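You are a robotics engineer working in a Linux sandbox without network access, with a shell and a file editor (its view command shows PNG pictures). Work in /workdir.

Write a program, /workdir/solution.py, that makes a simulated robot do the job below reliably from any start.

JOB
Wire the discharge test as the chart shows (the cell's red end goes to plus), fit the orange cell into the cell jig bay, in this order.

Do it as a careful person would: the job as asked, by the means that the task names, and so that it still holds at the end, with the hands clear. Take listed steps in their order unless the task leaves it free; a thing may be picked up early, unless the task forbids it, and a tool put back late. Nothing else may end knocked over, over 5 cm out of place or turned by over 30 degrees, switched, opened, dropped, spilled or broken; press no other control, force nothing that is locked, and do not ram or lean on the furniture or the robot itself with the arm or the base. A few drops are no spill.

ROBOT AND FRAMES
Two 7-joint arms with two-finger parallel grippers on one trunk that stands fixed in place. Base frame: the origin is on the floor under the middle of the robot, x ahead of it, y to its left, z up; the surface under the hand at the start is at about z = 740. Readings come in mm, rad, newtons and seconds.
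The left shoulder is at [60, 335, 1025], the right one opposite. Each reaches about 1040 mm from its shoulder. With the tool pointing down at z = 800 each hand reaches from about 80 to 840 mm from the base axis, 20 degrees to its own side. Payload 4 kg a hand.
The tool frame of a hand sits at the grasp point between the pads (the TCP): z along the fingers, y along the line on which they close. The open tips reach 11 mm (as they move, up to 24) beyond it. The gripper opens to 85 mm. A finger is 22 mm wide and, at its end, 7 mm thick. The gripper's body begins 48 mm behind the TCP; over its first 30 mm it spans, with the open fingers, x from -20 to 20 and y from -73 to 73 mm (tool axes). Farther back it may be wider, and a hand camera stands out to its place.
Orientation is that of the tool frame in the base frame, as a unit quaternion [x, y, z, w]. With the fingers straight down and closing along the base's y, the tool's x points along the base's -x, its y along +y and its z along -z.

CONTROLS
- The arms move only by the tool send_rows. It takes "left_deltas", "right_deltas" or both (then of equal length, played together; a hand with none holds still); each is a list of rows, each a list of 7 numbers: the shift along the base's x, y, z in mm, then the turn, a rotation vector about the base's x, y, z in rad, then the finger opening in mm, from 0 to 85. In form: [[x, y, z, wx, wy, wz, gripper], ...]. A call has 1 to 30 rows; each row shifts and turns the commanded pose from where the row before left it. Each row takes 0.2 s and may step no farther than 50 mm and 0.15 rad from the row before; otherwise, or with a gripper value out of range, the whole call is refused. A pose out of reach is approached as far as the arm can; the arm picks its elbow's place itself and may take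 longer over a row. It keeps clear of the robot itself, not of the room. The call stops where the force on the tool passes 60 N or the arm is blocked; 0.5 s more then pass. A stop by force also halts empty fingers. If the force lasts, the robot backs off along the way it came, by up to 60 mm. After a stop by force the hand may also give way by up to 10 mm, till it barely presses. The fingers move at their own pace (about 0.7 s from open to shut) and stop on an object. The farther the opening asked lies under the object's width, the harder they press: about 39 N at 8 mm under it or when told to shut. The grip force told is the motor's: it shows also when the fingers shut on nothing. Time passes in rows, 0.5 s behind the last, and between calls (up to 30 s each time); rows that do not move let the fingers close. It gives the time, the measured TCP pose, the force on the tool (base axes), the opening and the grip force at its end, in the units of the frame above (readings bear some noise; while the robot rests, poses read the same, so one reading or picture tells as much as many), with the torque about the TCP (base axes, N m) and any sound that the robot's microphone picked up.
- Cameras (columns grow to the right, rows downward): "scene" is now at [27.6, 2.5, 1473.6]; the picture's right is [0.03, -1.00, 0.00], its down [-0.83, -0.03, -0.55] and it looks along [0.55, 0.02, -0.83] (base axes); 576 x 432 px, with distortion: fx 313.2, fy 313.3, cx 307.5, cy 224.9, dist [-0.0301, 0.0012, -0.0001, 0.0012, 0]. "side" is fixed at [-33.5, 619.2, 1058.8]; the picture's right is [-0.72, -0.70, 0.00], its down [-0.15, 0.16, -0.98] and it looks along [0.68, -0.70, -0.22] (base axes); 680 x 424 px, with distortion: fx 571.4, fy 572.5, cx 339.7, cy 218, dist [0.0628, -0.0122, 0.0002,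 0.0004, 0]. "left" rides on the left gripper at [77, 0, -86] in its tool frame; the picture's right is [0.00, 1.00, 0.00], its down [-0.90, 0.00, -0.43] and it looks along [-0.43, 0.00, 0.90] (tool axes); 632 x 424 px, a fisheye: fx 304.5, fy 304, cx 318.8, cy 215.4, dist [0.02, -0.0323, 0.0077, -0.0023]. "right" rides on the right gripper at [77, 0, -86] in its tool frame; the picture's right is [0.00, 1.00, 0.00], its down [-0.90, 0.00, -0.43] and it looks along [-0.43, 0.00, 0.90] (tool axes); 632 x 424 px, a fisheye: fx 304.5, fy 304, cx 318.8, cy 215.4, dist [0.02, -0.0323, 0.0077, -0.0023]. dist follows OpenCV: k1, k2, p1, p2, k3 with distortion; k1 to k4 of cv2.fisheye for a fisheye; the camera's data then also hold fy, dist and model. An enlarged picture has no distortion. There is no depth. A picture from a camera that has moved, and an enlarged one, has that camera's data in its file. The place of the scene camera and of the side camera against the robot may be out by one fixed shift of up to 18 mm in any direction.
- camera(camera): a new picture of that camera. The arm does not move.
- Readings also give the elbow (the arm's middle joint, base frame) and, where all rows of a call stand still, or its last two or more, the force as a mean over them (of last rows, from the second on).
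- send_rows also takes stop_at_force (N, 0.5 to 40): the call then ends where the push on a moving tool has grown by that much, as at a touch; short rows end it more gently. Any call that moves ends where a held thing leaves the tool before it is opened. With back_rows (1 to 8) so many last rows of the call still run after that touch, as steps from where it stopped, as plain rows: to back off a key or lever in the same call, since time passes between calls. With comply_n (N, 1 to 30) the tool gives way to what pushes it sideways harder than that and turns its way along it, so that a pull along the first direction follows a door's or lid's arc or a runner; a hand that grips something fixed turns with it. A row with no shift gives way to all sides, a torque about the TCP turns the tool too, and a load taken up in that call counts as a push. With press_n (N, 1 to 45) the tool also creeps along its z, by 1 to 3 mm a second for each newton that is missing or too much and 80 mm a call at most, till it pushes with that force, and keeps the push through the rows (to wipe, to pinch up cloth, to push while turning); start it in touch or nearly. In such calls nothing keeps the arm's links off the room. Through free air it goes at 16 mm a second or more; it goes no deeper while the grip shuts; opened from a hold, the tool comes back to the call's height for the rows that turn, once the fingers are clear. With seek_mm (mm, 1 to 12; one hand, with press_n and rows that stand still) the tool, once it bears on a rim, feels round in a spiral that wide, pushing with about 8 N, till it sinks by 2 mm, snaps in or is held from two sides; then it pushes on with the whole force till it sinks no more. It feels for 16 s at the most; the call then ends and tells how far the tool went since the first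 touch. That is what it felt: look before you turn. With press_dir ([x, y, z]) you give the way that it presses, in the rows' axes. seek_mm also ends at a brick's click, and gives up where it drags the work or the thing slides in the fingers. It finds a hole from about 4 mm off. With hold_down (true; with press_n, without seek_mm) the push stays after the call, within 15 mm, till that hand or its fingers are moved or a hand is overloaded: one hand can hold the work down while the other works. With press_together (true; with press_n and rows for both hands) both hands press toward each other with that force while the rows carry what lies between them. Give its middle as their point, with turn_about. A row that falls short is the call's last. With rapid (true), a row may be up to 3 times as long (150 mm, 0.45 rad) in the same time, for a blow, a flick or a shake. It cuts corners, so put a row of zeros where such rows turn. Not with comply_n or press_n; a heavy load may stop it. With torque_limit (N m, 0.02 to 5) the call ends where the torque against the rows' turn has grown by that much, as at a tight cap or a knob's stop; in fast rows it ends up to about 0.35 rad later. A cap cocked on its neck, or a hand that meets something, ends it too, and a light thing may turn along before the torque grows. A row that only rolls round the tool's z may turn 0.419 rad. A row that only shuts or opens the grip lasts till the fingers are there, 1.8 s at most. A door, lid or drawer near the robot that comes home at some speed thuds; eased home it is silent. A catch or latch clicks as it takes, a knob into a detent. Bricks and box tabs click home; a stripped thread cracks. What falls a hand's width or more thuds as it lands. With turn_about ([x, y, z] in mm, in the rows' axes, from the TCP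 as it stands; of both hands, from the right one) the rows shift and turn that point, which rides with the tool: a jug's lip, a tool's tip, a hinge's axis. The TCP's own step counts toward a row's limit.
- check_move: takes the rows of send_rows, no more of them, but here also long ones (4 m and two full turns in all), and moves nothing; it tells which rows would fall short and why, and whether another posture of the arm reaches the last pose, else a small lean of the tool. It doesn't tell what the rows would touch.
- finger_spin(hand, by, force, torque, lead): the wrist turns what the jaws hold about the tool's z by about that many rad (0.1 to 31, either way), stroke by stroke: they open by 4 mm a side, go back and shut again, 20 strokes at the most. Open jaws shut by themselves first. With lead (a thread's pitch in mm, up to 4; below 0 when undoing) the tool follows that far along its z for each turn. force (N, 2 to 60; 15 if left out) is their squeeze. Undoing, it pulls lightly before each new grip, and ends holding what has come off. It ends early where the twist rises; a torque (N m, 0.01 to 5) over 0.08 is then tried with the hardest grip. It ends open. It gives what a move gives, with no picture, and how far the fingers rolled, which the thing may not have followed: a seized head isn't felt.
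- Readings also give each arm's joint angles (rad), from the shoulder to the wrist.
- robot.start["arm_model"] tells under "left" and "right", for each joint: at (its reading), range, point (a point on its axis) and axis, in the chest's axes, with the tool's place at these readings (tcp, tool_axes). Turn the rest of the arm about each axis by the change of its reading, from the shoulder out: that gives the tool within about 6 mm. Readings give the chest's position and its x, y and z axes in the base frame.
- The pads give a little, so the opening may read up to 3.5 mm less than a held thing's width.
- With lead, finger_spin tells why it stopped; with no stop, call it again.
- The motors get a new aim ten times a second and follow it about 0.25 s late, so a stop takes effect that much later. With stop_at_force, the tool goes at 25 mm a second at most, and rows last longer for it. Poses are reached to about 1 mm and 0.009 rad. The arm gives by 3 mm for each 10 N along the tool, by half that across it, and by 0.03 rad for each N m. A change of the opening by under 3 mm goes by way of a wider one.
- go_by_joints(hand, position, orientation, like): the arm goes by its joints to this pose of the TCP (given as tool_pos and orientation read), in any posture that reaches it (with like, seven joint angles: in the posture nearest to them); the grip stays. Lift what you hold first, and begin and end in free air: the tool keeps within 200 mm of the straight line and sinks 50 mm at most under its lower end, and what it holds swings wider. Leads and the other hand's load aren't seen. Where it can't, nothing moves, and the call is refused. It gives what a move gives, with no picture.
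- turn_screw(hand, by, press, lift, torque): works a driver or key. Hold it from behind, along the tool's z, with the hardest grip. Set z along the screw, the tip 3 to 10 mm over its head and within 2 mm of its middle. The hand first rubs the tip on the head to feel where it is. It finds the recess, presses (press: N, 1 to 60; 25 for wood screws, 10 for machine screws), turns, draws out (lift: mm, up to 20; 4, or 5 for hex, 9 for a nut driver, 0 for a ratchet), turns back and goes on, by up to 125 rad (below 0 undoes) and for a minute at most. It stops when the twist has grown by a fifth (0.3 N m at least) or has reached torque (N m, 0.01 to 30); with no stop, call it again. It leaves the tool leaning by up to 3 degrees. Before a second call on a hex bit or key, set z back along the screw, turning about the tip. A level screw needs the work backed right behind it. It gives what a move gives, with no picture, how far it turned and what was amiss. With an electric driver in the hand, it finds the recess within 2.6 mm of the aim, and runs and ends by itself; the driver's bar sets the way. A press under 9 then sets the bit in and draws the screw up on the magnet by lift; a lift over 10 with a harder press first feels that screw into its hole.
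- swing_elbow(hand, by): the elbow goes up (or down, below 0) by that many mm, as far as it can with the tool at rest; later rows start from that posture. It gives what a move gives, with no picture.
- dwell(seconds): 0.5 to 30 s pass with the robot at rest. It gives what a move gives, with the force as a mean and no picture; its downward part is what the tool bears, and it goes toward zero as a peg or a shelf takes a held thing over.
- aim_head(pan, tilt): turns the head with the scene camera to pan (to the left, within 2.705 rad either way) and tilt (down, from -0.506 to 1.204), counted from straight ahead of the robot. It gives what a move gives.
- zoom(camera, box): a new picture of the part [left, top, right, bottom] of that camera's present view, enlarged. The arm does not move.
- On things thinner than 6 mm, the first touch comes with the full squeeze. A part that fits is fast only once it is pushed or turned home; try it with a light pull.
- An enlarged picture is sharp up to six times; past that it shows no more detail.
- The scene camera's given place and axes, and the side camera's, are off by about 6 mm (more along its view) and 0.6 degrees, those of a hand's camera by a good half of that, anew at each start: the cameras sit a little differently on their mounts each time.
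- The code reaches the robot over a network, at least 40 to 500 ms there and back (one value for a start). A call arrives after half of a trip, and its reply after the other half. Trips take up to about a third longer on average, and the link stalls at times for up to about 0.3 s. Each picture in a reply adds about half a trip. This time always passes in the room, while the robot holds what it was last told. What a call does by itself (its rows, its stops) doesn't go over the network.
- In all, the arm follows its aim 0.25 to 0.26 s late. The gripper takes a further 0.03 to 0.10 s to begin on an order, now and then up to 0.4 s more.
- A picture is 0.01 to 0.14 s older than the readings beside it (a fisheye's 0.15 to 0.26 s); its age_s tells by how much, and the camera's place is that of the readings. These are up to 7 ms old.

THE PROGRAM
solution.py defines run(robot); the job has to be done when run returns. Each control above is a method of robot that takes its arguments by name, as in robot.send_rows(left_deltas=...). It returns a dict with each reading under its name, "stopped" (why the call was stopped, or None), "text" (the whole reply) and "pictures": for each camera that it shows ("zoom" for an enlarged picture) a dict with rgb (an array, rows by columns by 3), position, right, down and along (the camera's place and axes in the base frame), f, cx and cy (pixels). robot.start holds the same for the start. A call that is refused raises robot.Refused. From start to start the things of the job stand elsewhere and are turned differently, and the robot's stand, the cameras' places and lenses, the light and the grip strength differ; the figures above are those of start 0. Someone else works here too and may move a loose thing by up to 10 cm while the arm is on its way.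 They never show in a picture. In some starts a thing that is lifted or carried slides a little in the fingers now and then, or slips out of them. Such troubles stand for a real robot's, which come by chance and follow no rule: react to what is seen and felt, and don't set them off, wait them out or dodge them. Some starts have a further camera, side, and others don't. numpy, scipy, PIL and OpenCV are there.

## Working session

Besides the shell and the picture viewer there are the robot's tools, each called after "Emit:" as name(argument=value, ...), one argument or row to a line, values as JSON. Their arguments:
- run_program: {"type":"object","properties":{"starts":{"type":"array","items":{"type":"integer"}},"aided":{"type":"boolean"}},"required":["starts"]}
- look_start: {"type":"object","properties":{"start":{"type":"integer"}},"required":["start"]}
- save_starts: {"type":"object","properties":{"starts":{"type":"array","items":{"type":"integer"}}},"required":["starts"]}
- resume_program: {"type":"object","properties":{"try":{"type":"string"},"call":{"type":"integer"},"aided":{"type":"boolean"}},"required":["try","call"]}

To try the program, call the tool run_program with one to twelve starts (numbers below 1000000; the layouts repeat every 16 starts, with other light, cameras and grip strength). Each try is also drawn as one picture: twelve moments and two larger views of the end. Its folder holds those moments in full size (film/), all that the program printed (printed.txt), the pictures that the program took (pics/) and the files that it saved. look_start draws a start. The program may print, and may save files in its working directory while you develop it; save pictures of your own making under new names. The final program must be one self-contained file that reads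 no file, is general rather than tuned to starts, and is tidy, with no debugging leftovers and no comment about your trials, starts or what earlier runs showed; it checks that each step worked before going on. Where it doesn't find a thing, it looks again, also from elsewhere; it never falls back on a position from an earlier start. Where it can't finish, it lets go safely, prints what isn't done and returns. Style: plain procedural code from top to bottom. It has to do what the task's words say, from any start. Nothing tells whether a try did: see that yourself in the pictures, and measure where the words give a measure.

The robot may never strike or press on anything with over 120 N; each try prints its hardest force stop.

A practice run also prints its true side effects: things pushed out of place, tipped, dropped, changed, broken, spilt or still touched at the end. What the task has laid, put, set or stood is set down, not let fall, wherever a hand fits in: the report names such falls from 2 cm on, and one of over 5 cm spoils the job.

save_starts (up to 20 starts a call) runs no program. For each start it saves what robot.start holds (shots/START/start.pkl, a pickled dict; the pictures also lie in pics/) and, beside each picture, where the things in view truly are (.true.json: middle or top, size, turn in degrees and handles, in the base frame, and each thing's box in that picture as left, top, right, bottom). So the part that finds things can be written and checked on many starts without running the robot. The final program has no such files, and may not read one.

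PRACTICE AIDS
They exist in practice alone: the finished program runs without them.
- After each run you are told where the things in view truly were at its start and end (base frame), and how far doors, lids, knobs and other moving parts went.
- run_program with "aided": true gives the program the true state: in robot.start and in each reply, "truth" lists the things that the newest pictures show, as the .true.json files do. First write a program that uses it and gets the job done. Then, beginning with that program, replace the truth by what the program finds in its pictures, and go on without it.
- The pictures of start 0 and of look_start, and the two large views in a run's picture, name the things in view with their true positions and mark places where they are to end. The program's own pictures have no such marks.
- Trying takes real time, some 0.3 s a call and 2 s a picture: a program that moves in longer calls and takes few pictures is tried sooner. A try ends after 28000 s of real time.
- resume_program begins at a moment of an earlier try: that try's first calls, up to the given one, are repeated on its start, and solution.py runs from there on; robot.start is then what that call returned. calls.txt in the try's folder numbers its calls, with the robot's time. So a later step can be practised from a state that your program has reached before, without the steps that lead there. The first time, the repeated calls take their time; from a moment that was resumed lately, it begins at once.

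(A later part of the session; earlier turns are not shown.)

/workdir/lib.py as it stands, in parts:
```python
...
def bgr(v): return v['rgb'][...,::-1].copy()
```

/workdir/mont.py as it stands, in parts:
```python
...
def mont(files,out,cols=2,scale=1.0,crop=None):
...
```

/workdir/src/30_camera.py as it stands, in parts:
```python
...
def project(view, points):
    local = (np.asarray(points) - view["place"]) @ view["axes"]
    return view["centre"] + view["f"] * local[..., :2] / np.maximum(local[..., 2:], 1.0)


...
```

```bash
cd /workdir && cat src/30_camera.py src/40_survey.py src/dev.py e5.py lib.py mk.sh mont.py
```

```text
# ---------------------------------------------------------------- pictures

def remount(place, axes, mount):
    """A camera's pose, put right by the shift and turn found for its mount."""
    return place + axes @ mount[:3], axes @ Rotation.from_rotvec(mount[3:]).as_matrix()


def as_view(picture, bench, mount):
    origin, bench_axes = bench
    given = (np.array(picture["position"], float),
             np.array([picture["right"], picture["down"], picture["along"]], float).T)
    place, axes = remount(*given, mount)
    return {"rgb": picture["rgb"], "f": picture["f"], "given": given,
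            "centre": np.array([picture["cx"], picture["cy"]]),
            "place": bench_axes.T @ (place - origin), "axes": bench_axes.T @ axes}


def project(view, points):
    local = (np.asarray(points) - view["place"]) @ view["axes"]
    return view["centre"] + view["f"] * local[..., :2] / np.maximum(local[..., 2:], 1.0)


def rays(view, pixels):
    flat = (np.asarray(pixels, float) - view["centre"]) / view["f"]
    return np.concatenate([flat, np.ones_like(flat[..., :1])], -1) @ view["axes"].T


def at_height(view, pixels, z):
    """Where the rays of these pixels cross the level z."""
    ray = rays(view, pixels)
    return view["place"] + ray * ((z - view["place"][2]) / np.minimum(ray[..., 2], -1e-3))[..., None]


def sample(image, pixels, outside=0.0):
    return ndimage.map_coordinates(image, [pixels[..., 1], pixels[..., 0]], order=1, cval=outside)


def look(job, hand, target, radius):
    """An enlarged picture from the hand's camera of what lies within radius of the target."""
    lens = job["robot"].start["pictures"][hand]
    place, axes = tool_frame(job, hand)
    camera_axes = axes @ np.array([[0, 1, 0], [-0.903, 0, -0.43], [-0.43, 0, 0.903]]).T
    local = (target - place - axes @ CAMERA_IN_TOOL) @ camera_axes
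    flat = local[:2] / local[2] + np.array([[-1], [1]]) * radius / local[2]
    rim = np.array([flat[0], flat[1], [flat[0, 0], flat[1, 1]], [flat[1, 0], flat[0, 1]]])
    slope = np.linalg.norm(rim, axis=1, keepdims=True) + 1e-9
    pixels = [lens["cx"], lens["cy"]] + lens["f"] * rim * np.arctan(slope) / slope
    size = np.array(lens["rgb"].shape[1::-1])
    low = np.clip(pixels.min(0), 0, size - 40)
    high = np.clip(pixels.max(0), low + 40, size)
    reply = job["robot"].zoom(camera=hand, box=[int(c) for c in (*low, *high)])
    return as_view(reply["pictures"]["zoom"], job["bench"][hand], job["mount"][hand])


def look_from(job, hand, camera_place, yaw, lean, target, radius):
    place = camera_place - tool_axes(yaw, lean) @ CAMERA_IN_TOOL
    rise(job, hand, min(place[2], TRAVEL_Z))
    move(job, hand, place, yaw, lean, still=1)
    return look(job, hand, np.array(target, float), radius)


def top_view(view, low, high, z, scale):
    """The picture laid flat on the level z; rows run along x, columns along y, from low on."""
    x, y = np.meshgrid(np.arange(low[0], high[0], 1 / scale), np.arange(low[1], high[1], 1 / scale),
                       indexing="ij")
    pixels = project(view, np.stack([x, y, np.full_like(x, z)], -1)).astype(np.float32)
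    return pixels


# ---------------------------------------------------------------- finding the instruments

def socket_place(name):
    return np.array([0.0, SOCKETS[name][0], SOCKET_Z])


def ring_blobs(view):
    """The middles of the dark or red ellipses that have a socket's size, and which are red."""
    rgb = cv2.GaussianBlur(view["rgb"].astype(np.float32), (0, 0), 0.8)
    kernel = np.ones((int(view["f"] * 0.14) | 1,) * 2, np.uint8)
    dark = rgb[..., 1] < 0.6 * cv2.morphologyEx(rgb[..., 1], cv2.MORPH_CLOSE, kernel)
    outlines, family = cv2.findContours(dark.astype(np.uint8), cv2.RETR_CCOMP, cv2.CHAIN_APPROX_NONE)
    middles, red = [], []
    for k, outline in enumerate(outlines):
        if family[0, k, 3] >= 0 or len(outline) < 16:
            continue
        middle, (short, long), _ = cv2.fitEllipse(outline)
        if not short > 3 or abs(cv2.contourArea(outline) / (np.pi / 4 * short * long) - 1) > 0.06:
            continue
        depth = (at_height(view, middle, SOCKET_Z) - view["place"]) @ view["axes"][:, 2]
        if not 0.7 < long * depth / view["f"] / SOCKET_RING < 1.6:
            continue
        inside = (outline[:, 0] - middle) * 0.65 + middle
        middles.append(middle)
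        red.append(np.median(sample(rgb[..., 0], inside) / (sample(rgb[..., 1], inside) + 8)) > 1.6)
    return np.array(middles).reshape(-1, 2), np.array(red, bool)


def match_sockets(view):
    """Lay the row of sockets over the picture's rings: pixels by name, and the row's frame."""
    pixels, red = ring_blobs(view)
    spots = at_height(view, pixels, SOCKET_Z)[:, :2]
    names = list(SOCKETS)
    model = np.array([SOCKETS[n][0] for n in names], float)
    same_colour = red[None] == np.array([SOCKETS[n][1] for n in names])[:, None]
    best = (0, {}, None)
    for i, j in itertools.permutations(range(len(spots)), 2):
        span = spots[i] - spots[j]
        if span[1] < abs(span[0]):
            continue
        for a, b in itertools.combinations(range(len(names)), 2):
            scale = np.linalg.norm(span) / (model[a] - model[b])
            if not (same_colour[a, i] and same_colour[b, j] and 0.9 < scale < 1.1):
                continue
            left = span / (model[a] - model[b])
            row = spots[i] + np.outer(model - model[a], left)
            gaps = np.where(same_colour, spatial.distance.cdist(row, spots), np.inf)
            score = np.maximum(1 - (gaps.min(1) / 6) ** 2, 0).sum()
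            if score > best[0]:
                seen = {n: pixels[g.argmin()] for n, g in zip(names, gaps) if g.min() < 6}
                frame = spots[i] - model[a] * left, np.degrees(np.arctan2(-left[0], left[1]))
                best = (score, seen, frame)
    return best[1:]


def find_instruments(job):
    """Set a first bench frame from a far picture of the sockets."""
    for hand in HANDS:
        mend_posture(job, hand)
    for hand, x, y, z in [("right", 230, 0, 260), ("right", 280, -120, 240), ("left", 300, 120, 240),
                          ("right", 150, 0, 280), ("left", 200, 280, 280)]:
        take_over(job, hand)
        view = look_from(job, hand, np.array([x, y, z]), 0.0, 28.0, [x + 300, y, SOCKET_Z], 360)
        seen, frame = match_sockets(view)
        if len(seen) >= 7:
            bench = np.array([*frame[0], BENCH_HEIGHT]), turn("z", frame[1])
            job["bench"] = {h: bench for h in HANDS}
            return
    raise Trouble("the instruments' sockets were not found")


def fit_bench(sightings, bench):
    """Fit the bench frame and the camera's mount to sockets seen from several poses."""
    def misses(guess):
        axes = turn("z", guess[3])
        parts = [guess[4:7] / 15, guess[7:] / 0.03]
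        for view, seen in sightings:
            place, camera_axes = remount(*view["given"], guess[4:])
            points = guess[:3] + np.array([socket_place(n) for n in seen]) @ axes.T
            pixels = project({**view, "place": place, "axes": camera_axes}, points)
            parts.append((pixels - np.array(list(seen.values()))).ravel())
        return np.concatenate(parts)

    yaw = np.degrees(np.arctan2(bench[1][1, 0], bench[1][0, 0]))
    fit = optimize.least_squares(misses, np.r_[bench[0], yaw, np.zeros(6)], loss="soft_l1",
                                 f_scale=0.5, x_scale=np.r_[np.ones(7), np.full(3, 0.005)])
    return (fit.x[:3], turn("z", fit.x[3])), fit.x[4:], np.percentile(np.abs(fit.fun[6:]), 80)


def calibrate(job, hand):
    """Measure the bench frame for this hand, and how its camera really sits."""
    take_over(job, hand)
    target = np.array([0.0, 50.0 if hand == "left" else -130.0, SOCKET_Z])
    sightings = []
    for extra in (0.0, 40.0):
        for yaw, lean, slope, distance in [(-45, 25, 38, 215), (-25, 45, 28, 210), (0, 0, 55, 235),
                                           (0, 48, 24, 215), (25, 10, 48, 225), (45, 30, 35, 215)]:
            yaw *= SIDE[hand]
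            way = heading(yaw) * np.cos(np.radians(slope)) - UP * np.sin(np.radians(slope))
            view = look_from(job, hand, target - way * (distance + extra), yaw, lean, target, 130)
            seen, frame = match_sockets(view)
            if len(seen) >= 4 and np.linalg.norm(frame[0]) < 30:
                sightings.append((view, seen))
        if len(sightings) >= 5:
            bench, mount, miss = fit_bench(sightings, job["bench"][hand])
            if miss < 1.0:
                job["bench"][hand], job["mount"][hand] = bench, mount
                return
    raise Trouble(f"the {hand} camera could not be set against the sockets")


def new_job(robot):
    return {"robot": robot, "reading": robot.start,
            "bench": {h: (BENCH_HEIGHT * UP, np.eye(3)) for h in HANDS},
            "mount": {h: np.zeros(6) for h in HANDS},
            "opening": {h: 85.0 for h in HANDS},
            "wired": set(), "cell fitted": False}


import pickle, builtins, time
np.set_printoptions(precision=1,suppress=True,linewidth=170)
_f=open('out.txt','w')
def print(*a,**k): builtins.print(*a,file=_f,**k); _f.flush()
def truth(job,hand,name,r=None):
    r=r or job['robot'].camera(camera='scene')
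    o,A=job['bench'][hand]; by=np.degrees(np.arctan2(A[1,0],A[0,0]))
    return [(A.T@(np.array(t['centre'])-o),(t['yaw']+90-by+180)%360-180,t['tilt']) for t in r['truth'] if t['name']==name]
_fb=fit_bench
def fit_bench(s,b):
    r=_fb(s,b); print('bench',np.round(r[0][0],2).tolist(),round(np.degrees(np.arctan2(r[0][1][1,0],r[0][1][0,0])),2),'mount',r[1][:3],np.degrees(r[1][3:]),'miss %.2f'%r[2],[len(x[1]) for x in s]); return r

_send=send
def send(job,hand,steps,**o):
    r=_send(job,hand,steps,**o); t=job['reading']['text']
    ex=[l[:110] for l in t.split('\n') if l.startswith('heard') or 'out of reach' in l or (l.startswith('stopped') and 'as was asked' not in l)]
    if ex: print('      *',job['reading']['clock'],hand,tool_frame(job,hand)[0],ex)
    return r
_mp=mend_posture
def mend_posture(job,h):
    a=job['reading'][h+'_joint angles']; t=job['reading']['clock']; _mp(job,h)
    if job['reading']['clock']>t: print('posture',h,np.array(a),np.array(job['reading'][h+'_joint angles']),t,job['reading']['clock'],job['reading']['stopped'])
def run(robot):
    job=new_job(robot); data=[]
    try: go(job,data)
    finally: pickle.dump((job['bench'],data),open('data.pkl','wb'))
def go(job,data):
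    robot=job['robot']
    find_instruments(job)
    for h in('right','left'): calibrate(job,h)
    T=lambda h,r:{c:truth(job,h,c+' plug',r) for c in CHART}
    for col in CHART:
      h='left' if col in('green','yellow') else 'right'
      take_over(job,h)
      for k in ((0,1) if col in('green','black') else (1,0)):
        sock=CHART[col][k]
        job['opening'][h]=85
        y0=90 if h=='left' else -170
        v=look_from(job,h,np.array([-110,y0,310.]),0,0,[-125,y0,0],200)
        r=robot.camera(camera='scene')
        data.append(('over',h,v,T(h,r)))
        P=sorted([t for t in truth(job,h,col+' plug',r) if not(t[0][2]>30 and t[0][0]>-12)],key=lambda t:-t[0][1])
        if not P: continue
        c,yaw,tilt=P[0] if k==0 else P[-1]
        print(col,sock,c,round(yaw),tilt)
        vs=[look_from(job,h,np.array([min(c[0]+dx,-50),c[1]+dy,235.]),0,0,c,85) for dx,dy in((-75,0),(10,60),(10,-60))]
        data.append(('local',h,vs,T(h,r),col,c))
        if abs(yaw)>65 or c[0]-12*np.cos(np.radians(yaw))+63*abs(np.sin(np.radians(yaw)))+15*np.cos(np.radians(yaw))>0: print('skip');continue
        a=heading(yaw); lean=8; R=tool_axes(yaw,lean)
        tcp=c-a*12+UP*(-0.5)-R[:,2]*TIP_REACH
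        job['opening'][h]=19
        move(job,h,tcp+UP*60,yaw,lean)
        move(job,h,tcp+UP*12,yaw,lean,within=.8)
        if not move(job,h,tcp,yaw,lean,within=.7,stop_at_force=6,step=4): print('stopped',job['reading']['stopped'][:60])
        set_grip(job,h,0)
        rest(job,h,1)
        p,A=tool_frame(job,h); tip=A.T@(c+a*23-p)
        w=grip_width(job,h)
        v1=look(job,h,p+A@[-5,0,20],28)
        if not 10.5<w<12.8:
            print('   bad width',w); data.append(('badgrip',h,v1)); set_grip(job,h,20); rise(job,h,100); continue
        rise(job,h,90,step=15)
        goal=socket_place(sock)-tool_axes(0,lean)@tip
        move(job,h,[goal[0]-10,goal[1],90],0,lean,step=20)
        move(job,h,goal-AHEAD*5,0,lean,within=.8,step=15,still=1)
        p,A=tool_frame(job,h)
        v2=look(job,h,p+A@[-5,0,20],28)
        data.append(('hand',h,(v1,v2),tip,col,(p,A),truth(job,h,col+' plug')))
        if grip_width(job,h)<10:
            print('   lost',grip_width(job,h)); set_grip(job,h,20); rise(job,h,100); continue
        move(job,h,goal+AHEAD*20,0,lean,step=2,stop_at_force=6)
        d1=(tool_frame(job,h)[0]-goal)
        if d1[0]>4: send(job,h,[[1.5,0,0,0,0,0]]*16,stop_at_force=15)
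        else: press(job,h,AHEAD,18,rows=3,seek_mm=6)
        d2=(tool_frame(job,h)[0]-goal); snd='snap' in job['reading']['text']
        print('   w',w,grip_width(job,h),d1,d2,snd,job['reading'][h+'_ft_force'])
        set_grip(job,h,21)
        shift(job,h,[-8,0,70],step=20)
    h='left';take_over(job,h)
    job['opening'][h]=85
    c,yaw,_=truth(job,h,'orange cell')[0]
    vs=[look_from(job,h,np.array([min(c[0]+dx,-50),c[1]+dy,235.]),0,0,c,85) for dx,dy in((-75,0),(10,60),(10,-60))]
    data.append(('cell',h,vs,(c,yaw)))
    vs=[look_from(job,h,np.array([-20,dy,270.]),0,0,[40,0,75],85) for dy in(50,-50)]
    data.append(('bay',h,vs))
    h='right';take_over(job,h)
    v=look_from(job,h,np.array([-190,-45,210.]),0,15,[-15,-45,36],230)
    data.append(('final',h,v,T(h,robot.camera(camera='scene'))))
    park(job,h)
import glob,pickle,sys
exec(''.join(open(f).read() for f in sorted(glob.glob('/workdir/src/[0-9]*.py'))))
from mont import mont
np.set_printoptions(precision=1,suppress=True,linewidth=170)
def bgr(v): return v['rgb'][...,::-1].copy()
#!/bin/bash
cat src/[0-9]*.py src/dev.py $@ > solution.py
python3 -m py_compile solution.py
import sys,cv2,numpy as np
def mont(files,out,cols=2,scale=1.0,crop=None):
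    ims=[]
    for f in files:
        im=cv2.imread(f) if isinstance(f,str) else f
        if crop: im=im[crop[1]:crop[3],crop[0]:crop[2]]
        ims.append(cv2.resize(im,None,fx=scale,fy=scale,interpolation=cv2.INTER_CUBIC if scale>1 else cv2.INTER_AREA))
    h=max(i.shape[0] for i in ims);w=max(i.shape[1] for i in ims)
    rows=(len(ims)+cols-1)//cols
    M=np.zeros((rows*h,cols*w,3),np.uint8)
    for k,i in enumerate(ims):
        M[k//cols*h:k//cols*h+i.shape[0],k%cols*w:k%cols*w+i.shape[1]]=i
    cv2.imwrite(out,M)
if __name__=='__main__':
    mont(sys.argv[4:],sys.argv[1],int(sys.argv[2]),float(sys.argv[3]))
```

```bash
cd /workdir && for s in 2 3 4 5; do echo == $s; cut -c1-210 runs/008_start$s/out.txt; done
```

```text
== 2
posture right [-0.2  0.3 -0.8  1.5  0.2  1.4  2.5] [-0.5  0.7 -1.5  1.6  0.7  1.5  2.1] 0.0 2.7 None
bench [599.76, 38.29, 739.99] -0.25 mount [ 0.8  3.4 -3.4] [ 0.2 -0.2 -0.2] miss 0.51 [6, 8, 6, 5, 6]
bench [600.51, 37.66, 740.68] -0.09 mount [2.4 0.7 1.1] [ 0.3 -0.2 -0. ] miss 0.28 [6, 8, 5, 6, 5, 6]
green V- [-120.7  157.2    5.3] -10 90
      * 85.2 left [-21.8 160.5  60.5] ['heard: snap', 'stopped in row 3 (left hand): it sank and bears again, or is held from two sides; the commanded pose is now th']
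   w 11.9 11.9 [ 1.  -0.5 -0.8] [16.1  0.4  1. ] True [-1.2, 0.6, 0.3]
green S- [-128.7  108.2    5.3] -10 90
      * 126.1 left [-30.1  59.5  60. ] ['heard: snap', 'stopped in row 3 (left hand): it sank and bears again, or is held from two sides; the commanded pose is now th']
   w 11.9 11.9 [ 3.4  0.7 -0.5] [ 8.8 -0.4  0.2] True [-2.0, 0.9, -1.5]
yellow S+ [-61.6  42.3   5.3] -12 90
      * 163.4 left [-22.   20.2  59. ] ['heard: snap']
   w 11.9 11.9 [10.6  0.8 -0.5] [15.9  0.3 -0.2] True [-0.3, 0.2, -0.2]
yellow V+ [-39.6  95.3   5.3] 23 90
      * 204.1 left [-23.9 120.2  58.4] ['heard: snap']
   w 12.1 12.1 [ 9.5  1.  -1. ] [15.1  0.6 -0.8] True [-0.3, 1.0, 0.3]
black F- [-104.6  -30.7    6. ] 21 90
      * 243.7 right [-21.5 -19.8  60. ] ['heard: snap']
   w 12.0 12.0 [11.  -0.9 -0. ] [16.8 -0.8  0.2] True [-0.8, -1.9, 1.2]
black IN [ -59.3 -104.5    7. ] -29 89
      * 285.3 right [ -22.9 -115.5   60.8] ['heard: snap']
   w 12.6 12.6 [10.8 -0.6  0.5] [16.2 -0.7  0.6] True [-1.0, -0.2, -0.5]
red L+ [ -98.  -169.7    6. ] -49 90
      * 324.5 right [ -20.7 -210.4   60.1] ['heard: snap']
   w 12.0 12.0 [11.5  0.1 -0.1] [17.4  0.   0.1] True [-1.2, -0.5, -0.9]
red F+ [-43.4 -76.5   7. ] 26 80
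      * 367.0 right [-27.3 -60.1  64.9] ['stopped in row 3 (right hand): it sank and bears again, or is held from two sides; the commanded pose is now t']
   w 11.9 11.9 [ 0.8 -0.1 -0.3] [11.5 -0.1  5.4] False [-0.1, -0.2, -1.0]
white L- [-158.6 -268.     6. ] -17 90
      * 407.0 right [ -21.2 -249.8   59.3] ['heard: snap']
   w 12.1 12.1 [11.4  0.3 -0. ] [17.2  0.3  0.4] True [-0.4, 0.4, -0.9]
white OUT [ -66.1 -154.6    6. ] 42 90
      * 442.4 right [ -20.3 -155.    61.3] ['heard: snap', 'stopped in row 3 (right hand): it sank and bears again, or is held from two sides; the commanded pose is now t']
   w 12.0 12.0 [ 3.3 -0.  -0.4] [18.4 -0.3  1.6] True [-0.8, -1.0, 0.3]
== 3
posture right [-0.6  0.3 -1.3  1.5  0.3  1.6  2.5] [-0.5  0.7 -1.5  1.6  0.7  1.5  2.1] 0.0 1.9 None
      * 13.3 right [ -57.2 -162.1  129.1] ['right hand out of reach, approached as far as the arm can: row 5 (row 5: joint 4 at its end (1 is at the shoul']
bench [500.92, -11.84, 739.15] -0.05 mount [-2.7 -2.5 -2.2] [-0.1 -0.2  0. ] miss 0.30 [6, 7, 5, 6, 4, 6]
bench [499.65, -11.04, 741.02] 0.11 mount [ 2.6 -0.7  4.8] [-0.3  0.4  0.1] miss 0.29 [6, 7, 6, 6, 5, 6]
green V- [-52.2 237.1   5. ] 4 90
      * 91.8 left [-21.  159.3  60. ] ['heard: snap']
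   w 11.9 11.9 [12.2 -0.9 -0.7] [17.4 -0.8 -0.7] True [-1.5, 0.4, 0.2]
green S- [-35.3 185.1   5. ] 44 90
skip
yellow S+ [-60.5  54.2   5. ] -1 90
      * 145.2 left [-21.3  19.4  58.7] ['heard: snap']
   w 12.0 12.0 [11.4 -0.6 -1. ] [16.4 -0.5 -0.9] True [-0.2, 0.3, -2.6]
yellow V+ [-50.4 108.1   5. ] 32 90
      * 184.1 left [-22.4 119.1  58.3] ['heard: snap']
   w 11.9 11.9 [11.1  0.1 -0.7] [16.3 -0.1 -0.5] True [-0.7, 0.4, -1.9]
black F- [-74.9   4.8   6.9] -7 90
      * 226.4 right [-23.2 -20.1  60.6] ['heard: snap']
   w 12.2 12.2 [10.5  0.2  0.5] [15.7 -0.1  0.7] True [0.4, -0.3, 0.2]
black IN [-25.9 -74.2   6.9] -8 90
      * 266.0 right [ -23.4 -114.8   60.1] ['heard: snap']
   w 12.3 12.3 [8.7 0.3 0.8] [14.8  0.3  0.8] True [-1.6, -0.8, 2.3]
red L+ [-104.8 -185.2    6.9] -15 90
      * 302.8 right [ -22.3 -209.8   60.5] ['heard: snap']
   w 12.0 12.0 [10.2  0.3  1. ] [15.6  0.   1.1] True [-2.4, -2.3, 1.1]
red F+ [ -62.8 -117.2    6.9] 39 90
      * 342.6 right [-29.2 -59.7  66.2] ['stopped in row 3 (right hand): it sank and bears again, or is held from two sides; the commanded pose is now t']
   w 12.2 12.1 [-1.2  0.2 -0.9] [ 8.9 -0.7  5.4] False [-2.5, 0.1, -1.6]
white L- [-114.7 -295.3    6.9] 6 90
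      * 379.0 right [ -22.9 -249.8   60.4] ['heard: snap']
   w 12.0 12.0 [10.  -0.2  0.2] [15.6 -0.2  0.1] True [-1.0, -2.4, 3.5]
white OUT [ -25.8 -182.2    6.9] 11 90
      * 422.0 right [ -24.  -155.6   60.9] ['heard: snap', 'stopped in row 3 (right hand): it sank and bears again, or is held from two sides; the commanded pose is now t']
   w 11.9 11.9 [-1.   0.2 -1. ] [15.8  2.3  2.5] True [-1.0, 0.3, -1.8]
== 4
posture left [-0.4  0.4 -1.1  1.5  0.3  1.4  2.4] [-0.5  0.7 -1.5  1.6  0.6  1.5  2.1] 0.0 2.0 None
posture right [ 0.6  0.4 -0.8  2.   0.9  1.   1.3] [-0.5  0.6 -1.5  1.6  0.6  1.5  2.1] 6.8 12.0 None
      * 18.2 right [ -59.6 -159.5  128.3] ['right hand out of reach, approached as far as the arm can: row 5 (row 5: joint 4 at its end (1 is at the shoul']
bench [500.0, 37.79, 740.26] 0.0 mount [-0.4  0.6 -4.7] [ 0.   0.3 -0. ] miss 0.23 [6, 8, 5, 6, 5, 6]
bench [500.87, 38.02, 740.56] 0.06 mount [-3.3  1.2  1.3] [-0.6  0.2  0. ] miss 0.36 [6, 8, 6, 6, 5, 6]
green V- [-87.7 166.1   5.4] -2 90
      * 90.6 left [-22.7 160.2  59. ] ['heard: snap']
   w 12.2 12.2 [ 9.8  0.2 -0.3] [15.1  0.5 -0.5] True [-0.8, 0.1, -1.4]
green S- [-43.8  82.    5.4] -25 90
      * 127.5 left [-22.7  60.   60. ] ['heard: snap']
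   w 11.6 11.6 [10.3 -0.3 -0.2] [15.7 -0.4 -0.4] True [-0.1, 1.0, 0.2]
yellow S+ [-105.8   31.1    5.4] 14 90
      * 165.4 left [-22.8  20.   59. ] ['heard: snap']
   w 11.7 11.7 [ 9.6  0.1 -0.4] [14.8  0.1 -0.6] True [-2.2, 0.2, -0.5]
yellow V+ [-83.7 124.1   5.4] 51 90
      * 201.3 left [-23.5 120.2  59.5] ['heard: snap']
   w 11.9 11.9 [10.2  0.3 -0.6] [15.4  0.2 -0.6] True [-0.8, 1.1, -0.2]
posture right [-0.9  1.  -2.   1.6  1.   1.9  2.2] [-0.5  0.7 -1.5  1.6  0.7  1.5  2.1] 207.7 209.9 None
black F- [-62.  -25.8   5.7] -37 90
      * 241.8 right [-22.6 -19.8  59.6] ['heard: snap']
   w 12.0 12.0 [10.2  0.9  0.1] [15.9  0.7  0.2] True [0.1, 3.8, -2.0]
black IN [-28.  -82.8   5.7] -20 90
      * 277.4 right [ -22.4 -114.9   59.5] ['heard: snap']
   w 12.2 12.2 [11.   0.5 -0.2] [16.5  0.3  0. ] True [-1.0, 3.4, -1.5]
red L+ [-133.  -164.8    5.7] -12 90
      * 314.4 right [ -22.  -210.    59.3] ['heard: snap']
   w 11.9 11.9 [11.3  0.5  0.1] [16.5  0.2 -0.1] True [-0.6, 0.0, -1.1]
red F+ [-101.   -99.8    5.7] 60 90
      * 352.9 right [-23.1 -59.5  58.8] ['heard: snap']
   w 12.0 12.0 [11.1  0.7 -0.2] [16.   0.7 -0.2] True [-0.7, 0.4, -1.6]
white L- [ -44.  -293.8    5.7] 24 90
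      * 384.2 right [ -21.3 -249.6   60.4] ['heard: snap']
   w 12.1 12.1 [11.2  0.1 -0. ] [16.5  0.   0.2] True [-0.8, 0.0, -1.0]
white OUT [ -22.  -241.8    5.7] -19 90
skip
== 5
posture right [-0.   0.3 -0.7  1.4  0.2  1.4  2.5] [-0.5  0.6 -1.5  1.6  0.6  1.5  2.1] 0.0 2.9 None
bench [550.86, 38.38, 739.3] -0.17 mount [-1.7 -0.1 -2.4] [ 0.1 -0.3  0.4] miss 0.23 [6, 7, 4, 6, 4, 6]
bench [549.65, 38.72, 740.55] 0.03 mount [ 1.2 -1.2 -3.6] [-0.2 -0.3 -0.1] miss 0.67 [6, 8, 6, 6, 5, 6]
green V- [-133.6  160.3    5.4] 14 90
      * 74.7 left [-22.1 159.4  59.2] ['heard: snap']
   w 11.9 11.9 [11.2 -0.3  0. ] [16.4 -0.5 -0.4] True [-0.4, -0.4, -1.1]
green S- [-70.6  74.3   5.4] -38 90
stopped stopped in row 4 (left hand): the force on the tool changed 
      * 93.0 left [-82.8  83.   36.2] ['stopped in row 1 (left hand): the held thing left the tool; the commanded pose is now the measured one']
   bad width 0.0
yellow S+ [-92.6  15.3   5.4] -6 90
      * 124.4 left [-21.9  19.6  59.6] ['heard: snap']
   w 12.0 12.0 [11.2 -0.3 -0.2] [16.5 -0.3 -0.3] True [-0.2, -0.2, -1.1]
yellow V+ [-22.6  58.3   5.4] -1 90
stopped stopped in row 4 (left hand): the force on the tool changed 
      * 141.6 left [-37.1  58.3  36.4] ['stopped in row 1 (left hand): the held thing left the tool; the commanded pose is now the measured one']
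   bad width 0.0
black F- [-41.8 -29.5   6.7] -10 90
      * 179.6 right [-23.  -20.   61.2] ['heard: snap']
   w 11.9 11.9 [ 9.8 -0.3  0.9] [15.4 -0.5  0.9] True [-0.8, -2.2, 1.5]
black IN [-36.6 -88.5   6.7] -20 90
      * 208.9 right [ -23.  -114.5   61.2] ['heard: snap']
   w 12.1 12.1 [ 9.8 -0.3  0.6] [15.5  0.1  1. ] True [0.6, -0.6, -0.3]
red L+ [-147.4 -158.8    6.7] -16 89
      * 244.5 right [ -22.4 -210.1   60. ] ['heard: snap']
   w 11.8 11.8 [9.3 0.2 0.6] [15.9 -0.   0.4] True [-1.6, 0.8, -0.8]
red F+ [-110.6  -94.7    6.7] 62 89
stopped stopped in row 3 (right hand): the force on the tool changed
   bad width 1.0
white L- [ -54.2 -212.5    6.7] -11 90
   bad width 13.2
white OUT [ -45.4 -163.5    6.7] -11 90
      * 336.9 right [ -21.4 -153.9   60.7] ['heard: snap', 'stopped in row 3 (right hand): it sank and bears again, or is held from two sides; the commanded pose is now t']
   w 12.1 12.1 [1.4 0.1 0.2] [17.4  0.7  0.8] True [-0.8, -0.4, -1.7]
```

```bash
cd /workdir && for s in 6 7 9 10 12; do echo == $s; cut -c1-180 runs/008_start$s/out.txt | grep -v "^bench\|^posture"; done
```

```text
== 6
green V- [-65.9 161.5   6.1] -17 90
      * 87.0 left [-22.2 158.9  59.8] ['heard: snap']
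   w 12.1 12.1 [10.1 -0.8  0.4] [15.6 -1.   0.3] True [-0.4, -0.7, 0.9]
green S- [-39.   84.4   6.1] -24 90
stopped stopped in row 3 (left hand): the force on the tool changed 
   bad width 0.0
yellow S+ [-65.1  24.5   6.1] 0 90
      * 144.8 left [-22.4  19.   60. ] ['heard: snap']
   w 12.0 12.0 [10.7 -1.8 -0.1] [16.  -1.7  0.1] True [-1.9, -1.3, 0.4]
yellow V+ [-42.   75.4   6.1] 11 90
stopped stopped in row 3 (left hand): the force on the tool changed 
      * 171.5 left [-42.8 119.2  63.9] ['stopped in row 3 (left hand): the held thing left the tool; the commanded pose is now the measured one']
   lost 0.0
black F- [-103.3  -16.4    6.2] -12 90
      * 208.9 right [-21.1 -20.2  59.7] ['heard: snap']
   w 12.0 12.0 [11.7  0.3  0.1] [16.8  0.1  0. ] True [-0.9, -0.8, -3.0]
black IN [-113.2  -65.4    6.2] -12 90
      * 252.5 right [ -30.3 -116.    60.6] ['heard: snap', 'stopped in row 3 (right hand): it sank and bears again, or is held from two sides; the commanded pose is now t']
   w 12.2 12.2 [ 1.7 -0.8 -0.6] [ 7.8 -1.7  0.6] True [-0.9, 0.2, -0.5]
red L+ [ -61.2 -135.4    6.2] -13 90
      * 287.7 right [ -21.7 -209.7   59.5] ['heard: snap']
   w 12.0 12.0 [11.  -0.2  0.3] [16.5  0.3  0.2] True [-1.0, -2.0, 0.3]
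red F+ [-47.2 -95.4   6.2] 35 90
stopped stopped in row 4 (right hand): the force on the tool changed
   bad width 0.0
white L- [-112.  -306.4    6.2] -12 90
      * 348.8 right [ -22.3 -250.1   60.4] ['heard: snap']
   w 12.1 12.1 [10.4  0.3  0. ] [16.   0.5 -0.1] True [-0.8, 0.9, -0.6]
white OUT [ -22.1 -238.3    6.2] -18 90
skip
== 7
      * 13.2 right [ -56.4 -163.5  128.3] ['right hand out of reach, approached as far as the arm can: row 5 (row 5: joint 4 at its end (1 is at the shoul']
      * 14.1 right [ -55.9 -163.4  129.1] ['right hand out of reach, approached as far as the arm can: row 1 (row 1: joint 4 at its end (1 is at the shoul']
green V- [-121.7  179.2    5.3] -18 90
      * 81.8 left [-22.1 161.   58.9] ['heard: snap']
   w 12.0 12.0 [10.5  1.1 -0.7] [15.4  1.1 -0.7] True [0.1, 3.2, -0.5]
green S- [-120.8  122.2    7.3] -48 90
      * 113.6 left [-26.2  60.2  59.7] ['heard: snap']
   w 12.5 12.3 [ 6.7 -0.9  0.1] [12.1 -0.7  0.5] True [-1.9, 0.3, 2.3]
yellow S+ [-65.   54.1   5.3] -12 90
      * 143.1 left [-26.1  21.4  60.7] ['stopped in row 3 (left hand): it sank and bears again, or is held from two sides; the commanded pose is now th']
   w 11.8 11.8 [ 1.2  0.5 -1.1] [12.4  2.   0.9] False [-1.0, -0.5, -1.3]
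yellow V+ [-46.9 104.    5.3] 27 90
      * 174.8 left [-21.9 121.1  58.9] ['heard: snap']
   w 11.9 11.9 [10.4  0.6 -0.7] [15.9  0.9 -0.7] True [-0.5, 0.4, -1.1]
black F- [-59.5   9.7   7.4] 4 90
      * 208.5 right [-21.6 -20.   62.9] ['heard: snap', 'stopped in row 3 (right hand): it sank and bears again, or is held from two sides; the commanded pose is now t']
   w 11.8 11.8 [ 2.3 -1.   0.4] [17.6 -1.1  2.7] True [-0.4, -0.6, -0.6]
black IN [-22.6 -51.4   7.4] 6 90
      * 240.6 right [ -21.7 -115.2   62.1] ['heard: snap', 'stopped in row 3 (right hand): it sank and bears again, or is held from two sides; the commanded pose is now t']
   w 12.0 12.0 [ 1.9 -0.1  0.2] [16.9 -0.2  1.8] True [-0.1, 0.8, -0.2]
red L+ [ -66.9 -187.3    7.4] -7 90
      * 273.6 right [ -21.7 -209.9   62.6] ['heard: snap', 'stopped in row 3 (right hand): it sank and bears again, or is held from two sides; the commanded pose is now t']
   w 11.8 11.8 [1.4 0.4 0.2] [16.9  0.4  2.7] True [-0.5, 0.0, -0.3]
red F+ [ -46.8 -133.4    7.4] 25 90
      * 306.9 right [-21.  -60.5  61.6] ['heard: snap']
   w 12.1 12.1 [11.3 -0.4  1.1] [17.  -0.4  1.7] True [-0.2, -0.2, 2.7]
white L- [-114.  -250.2    7.4] 32 90
      * 341.6 right [ -21.7 -249.8   62.8] ['heard: snap', 'stopped in row 3 (right hand): it sank and bears again, or is held from two sides; the commanded pose is now t']
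   w 12.3 12.3 [ 2.1 -0.4  0.6] [17.2  0.4  2.9] True [-2.0, -1.3, -1.5]
white OUT [-100.8 -143.3    7.4] 61 90
      * 375.8 right [ -20.7 -154.7   62.1] ['heard: snap', 'stopped in row 3 (right hand): it sank and bears again, or is held from two sides; the commanded pose is now t']
   w 11.7 11.7 [ 1.1 -0.3 -0.4] [17.6  0.2  2.3] True [-1.8, -0.4, -0.4]
== 9
      * 16.8 right [ -57.5 -162.3  128.8] ['right hand out of reach, approached as far as the arm can: row 5 (row 5: joint 4 at its end (1 is at the shoul']
green V- [-126.5  180.4    5.3] 29 90
      * 87.2 left [-21.8 159.9  58.9] ['heard: snap']
   w 12.1 12.1 [11.1  0.2 -0.5] [16.4 -0.2 -0.5] True [-1.8, 0.9, -0.6]
green S- [-22.7 118.    5.3] 3 90
      * 121.1 left [-22.5  60.2  58.6] ['heard: snap']
   w 12.1 12.1 [11.   0.3 -0.4] [16.2  0.3 -0.4] True [-0.3, 0.8, -0.9]
yellow S+ [-89.1  11.3   5.3] 0 90
      * 156.2 left [-22.1  20.   59.3] ['heard: snap']
   w 11.9 11.9 [10.9  0.2 -0.1] [16.1  0.2 -0.1] True [-0.9, 0.1, -0.6]
yellow V+ [-39.8  95.1   5.3] 24 90
      * 190.0 left [-22.3 120.4  60. ] ['heard: snap']
   w 12.3 12.3 [10.5  0.  -0.3] [16.   0.3 -0. ] True [-0.9, 0.3, -0.3]
black F- [-52.  -38.7   6.2] -12 90
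      * 228.2 right [-23.  -20.6  59.5] ['heard: snap']
   w 11.8 11.8 [11.  -0.8  0.6] [16.1 -0.8  0.5] True [-0.7, 0.4, -0.8]
black IN [-47.  -98.7   6.2] -28 90
      * 262.9 right [ -23.2 -115.4   60.4] ['heard: snap']
   w 11.8 11.8 [10.  -0.7  0.4] [15.6 -0.5  0.4] True [-0.1, -0.9, 0.3]
red L+ [ -44.8 -183.7    6.2] 23 90
      * 294.5 right [ -21.6 -210.3   59.2] ['heard: snap']
   w 12.1 12.1 [11.1  0.2 -0.8] [16.4 -0.1 -0.2] True [-0.6, 0.2, -1.7]
red F+ [ -55.9 -129.7    6.2] 27 90
      * 329.4 right [-23.1 -60.6  59.7] ['heard: snap']
   w 12.0 12.0 [10.3  0.2 -0.6] [15.4 -0.  -0.3] True [-0.5, 0.7, -0.3]
white L- [-122.7 -259.8    6.2] -8 90
      * 365.0 right [ -22.2 -250.5   60.3] ['heard: snap']
   w 12.2 12.2 [11.  -0.7  0.2] [16.3 -0.5  0.3] True [0.1, -0.5, 0.0]
white OUT [ -96.9 -143.8    6.2] 57 90
      * 403.2 right [ -22.6 -155.5   59.5] ['heard: snap']
   w 12.1 12.1 [10.8 -0.6  0.6] [16.  -0.4  0.5] True [-0.6, -1.3, -0.6]
== 10
      * 13.8 right [ -56.5 -164.3  128.8] ['right hand out of reach, approached as far as the arm can: row 4 (row 4: joint 4 at its end (1 is at the shoul']
      * 14.6 right [ -56.4 -164.6  128.9] ['right hand out of reach, approached as far as the arm can: row 1 (row 1: joint 4 at its end (1 is at the shoul']
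green V- [-63.6 171.4   5.1] -5 90
      * 84.5 left [-22.6 158.9  59.5] ['heard: snap']
   w 12.0 12.0 [10.5 -0.1 -1. ] [15.4 -0.2 -0.9] True [0.1, 2.9, -0.7]
green S- [-27.7  98.3   5.1] -12 90
      * 118.0 left [-23.2  59.9  58.7] ['heard: snap']
   w 12.2 12.2 [10.4 -0.8 -0.9] [15.8 -0.6 -0.8] True [-0.5, -1.5, -0.5]
yellow S+ [-114.8    3.4    5.1] 0 90
      * 149.8 left [-23.7  19.5  58.9] ['heard: snap']
   w 12.1 12.1 [ 9.8  0.1 -1.1] [15.  -0.1 -0.7] True [-1.0, 0.2, -1.3]
yellow V+ [-53.7 106.4   5.1] 33 90
      * 183.8 left [-22.8 119.1  59.9] ['heard: snap']
   w 11.9 11.9 [ 9.5 -0.8 -0.8] [15.3 -0.7 -0.7] True [-1.0, -0.4, -3.4]
black F- [-53.1 -41.7   6. ] 1 90
      * 223.2 right [-22.8 -19.4  59.9] ['heard: snap']
   w 11.9 11.9 [ 9.7  0.7 -0.1] [15.2  0.8 -0. ] True [-0.3, 0.3, 0.0]
black IN [-48.1 -92.7   6. ] -21 90
      * 257.7 right [ -23.1 -114.8   60.8] ['heard: snap']
   w 12.2 12.2 [10.1  0.8 -0. ] [15.6  0.8  0.2] True [-1.4, -0.2, -0.9]
red L+ [-140.  -145.7    6. ] -7 90
      * 293.4 right [ -23.1 -209.7   59.8] ['heard: snap']
   w 12.3 12.3 [10.2  0.5 -0.1] [15.5  0.6  0. ] True [-0.8, 1.5, -0.6]
red F+ [-117.1  -85.7    6. ] 68 90
skip
white L- [ -75.  -302.7    6. ] 15 90
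      * 335.6 right [ -22.  -249.7   60.1] ['heard: snap']
   w 12.1 12.1 [10.1  1.  -0.2] [16.2  0.7  0.1] True [1.0, 0.0, -0.1]
white OUT [ -23.  -223.7    6. ] -8 90
stopped stopped in row 3 (right hand): the force on the tool changed
   bad width 0.3
== 12
      * 15.8 right [ -50.5 -168.5  130.1] ['right hand out of reach, approached as far as the arm can: row 3 (row 3: joint 4 at its end (1 is at the shoul']
      * 16.6 right [ -49.4 -168.3  129.9] ['right hand out of reach, approached as far as the arm can: row 1 (row 1: joint 4 at its end (1 is at the shoul']
      * 23.1 right [ -77.1 -130.2  126.8] ['right hand out of reach, approached as far as the arm can: row 8 (row 8: joint 4 at its end (1 is at the shoul']
      * 38.7 left [-60.4  79.4 128.4] ['left hand out of reach, approached as far as the arm can: row 5 (row 5: joint 4 at its end (1 is at the should']
green V- [-119.4  175.5    5.8] 2 90
      * 82.5 left [-22.3 161.   59. ] ['heard: snap']
   w 12.3 12.3 [11.1  0.1 -0.9] [16.3  0.2 -0.8] True [-1.1, -0.5, -1.1]
green S- [-88.9 105.3   5.8] -26 90
      * 112.6 left [-23.6  60.7  59.5] ['heard: snap']
   w 11.6 11.6 [ 9.9  1.  -0.3] [14.9  0.9 -0.5] True [-0.1, 0.2, -0.7]
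yellow S+ [-58.3  39.1   5.8] 23 90
      * 146.3 left [-23.6  20.9  60.1] ['heard: snap']
   w 12.2 12.2 [10.2  0.9 -0.1] [15.3  0.9  0.2] True [-0.9, 0.1, -1.3]
yellow V+ [-47.9 103.    5.8] 29 90
      * 179.2 left [-22.  120.3  60. ] ['heard: snap']
   w 12.1 12.1 [10.7  0.5 -0.1] [16.2  0.6 -0. ] True [-1.1, 3.7, -0.6]
black F- [-91.  -39.4   6.1] -11 90
      * 213.7 right [-23. -20.  60.] ['heard: snap']
   w 11.9 11.9 [10.2 -0.7  0.2] [15.8 -0.6 -0. ] True [-0.7, -2.4, 0.3]
black IN [ -73.8 -117.4    6.1] -45 90
      * 246.2 right [ -21.6 -115.3   60. ] ['heard: snap']
   w 11.9 11.9 [10.9 -0.3  0.2] [16.8 -0.5  0.3] True [-1.1, -0.9, -0.6]
red L+ [ -78.7 -181.4    6.1] 24 90
      * 275.1 right [ -21.8 -210.    60. ] ['heard: snap']
   w 12.1 12.1 [11.4 -0.1  0.2] [16.8  0.2  0.3] True [-0.3, -1.0, 0.3]
red F+ [ -76.9 -110.4    6.1] 48 90
   w 12.7 12.0 [ 0.8  0.8 -1.3] [2.1 1.  5.6] False [-9.6, 3.2, 2.1]
white L- [ -70.4 -303.4    6.1] 21 90
      * 351.4 right [ -21.9 -250.    59.9] ['heard: snap']
   w 11.9 11.9 [10.1  0.3  0.3] [16.8  0.   0.4] True [-1.4, -0.5, 0.2]
white OUT [ -20.5 -245.2    6.1] -23 90
skip
```

```bash
cd /workdir && cat > ds.py <<'E'
from lib import *
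STARTS=[1,2,3,4,5,6,7,9,10,12]
def load(s,run='008'):
    return pickle.load(open(f'/workdir/runs/{run}_start{s}/data.pkl','rb'))
E
python3 -c "
from ds import *
ims=[]
for s in (2,3,7,12):
    b,d=load(s)
    f=[x for x in d if x[0]=='final'][0]
    ims.append(bgr(f[2]))
mont(ims,'v/a.png',2,1.0)
b,d=load(5)
ims=[bgr(x[2]) for x in d if x[0]=='over']
mont([ims[i] for i in (0,3,4,9)],'v/b.png',2,1.0)
"
```

```text
(no output)
```

View /workdir/v/a.png

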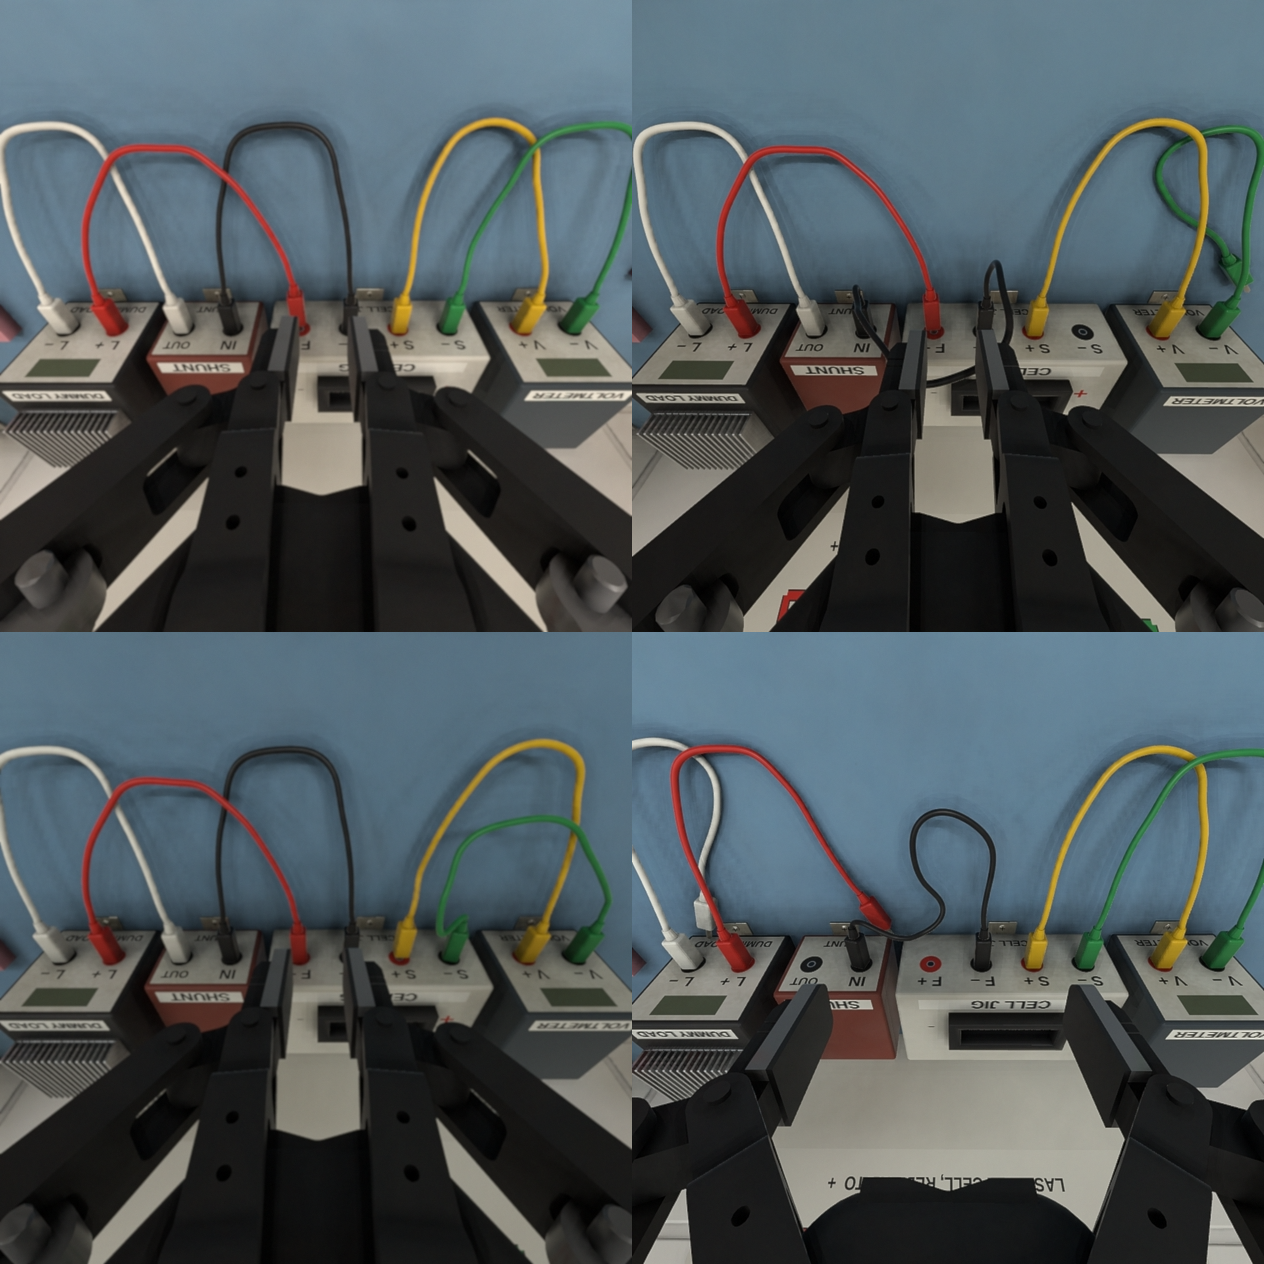

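View /workdir/v/b.png

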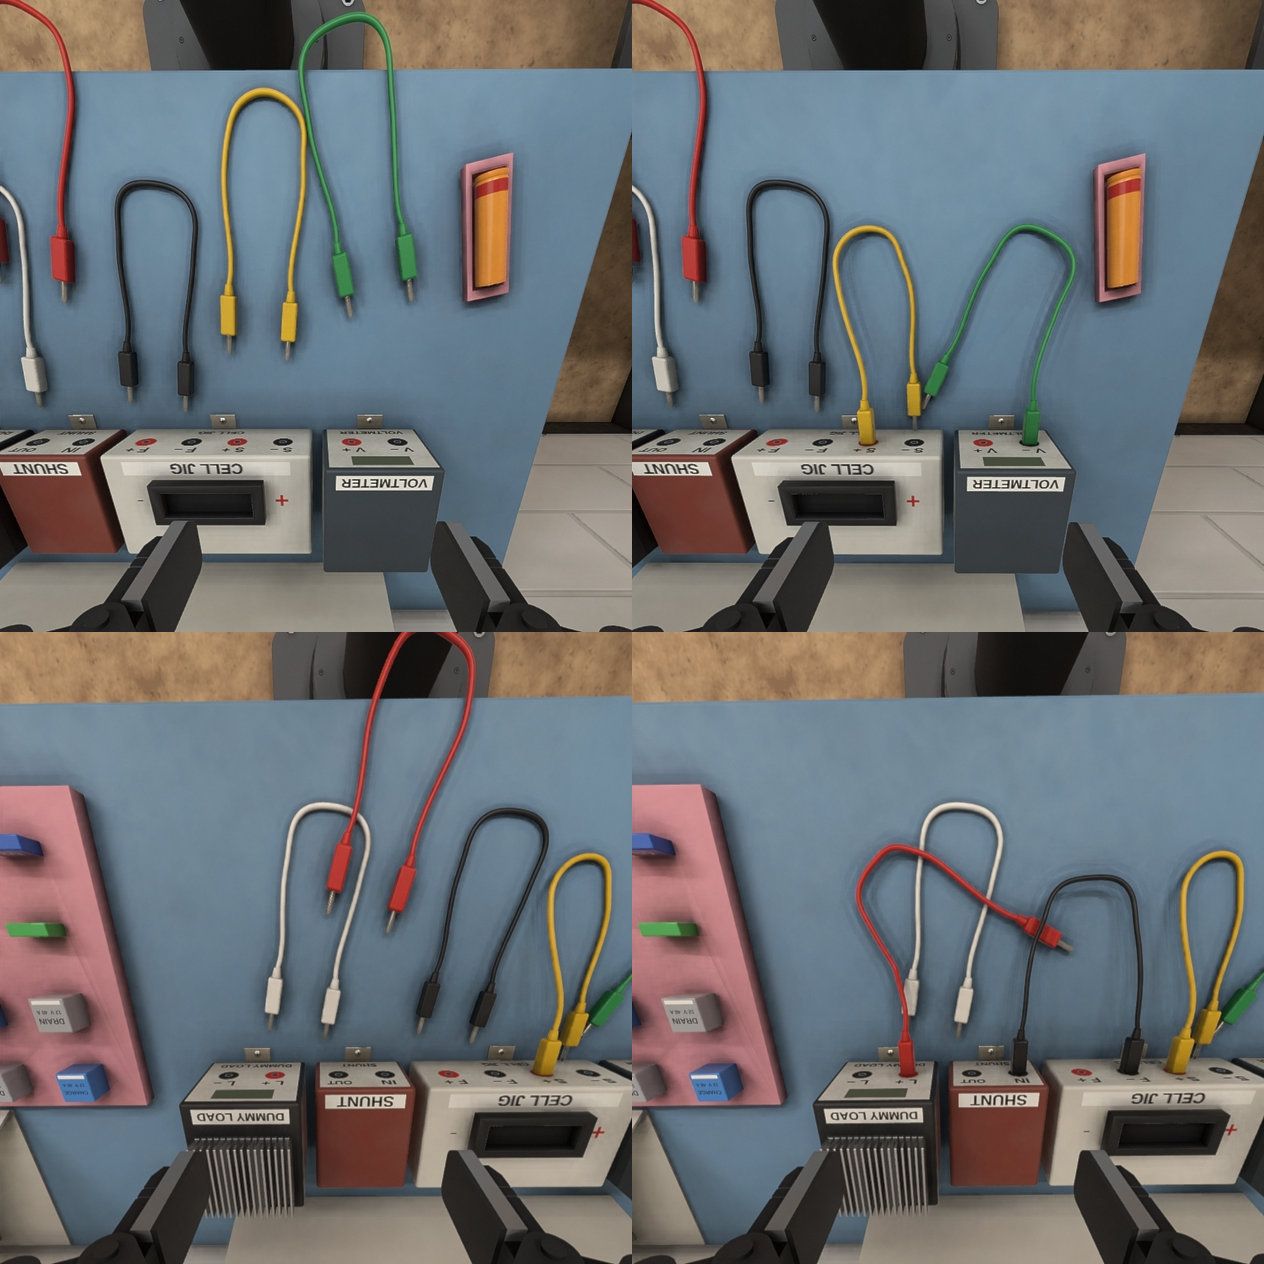

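```bash
cd /workdir && python3 -c "
from ds import *
ims=[]
for s in (5,6,10):
    b,d=load(s)
    for i,x in enumerate(d):
        if x[0]=='badgrip':
            L=d[i-1]; c=L[5]
            a=[]
            for v in L[2][:2]:
                im=bgr(v); p=project(v,c); cv2.circle(im,tuple(int(q) for q in p),5,(255,0,255),2); a.append(im)
            ims+=a+[bgr(x[2])]
mont(ims,'v/a.png',6,0.5)
"
```

```text
(no output)
```

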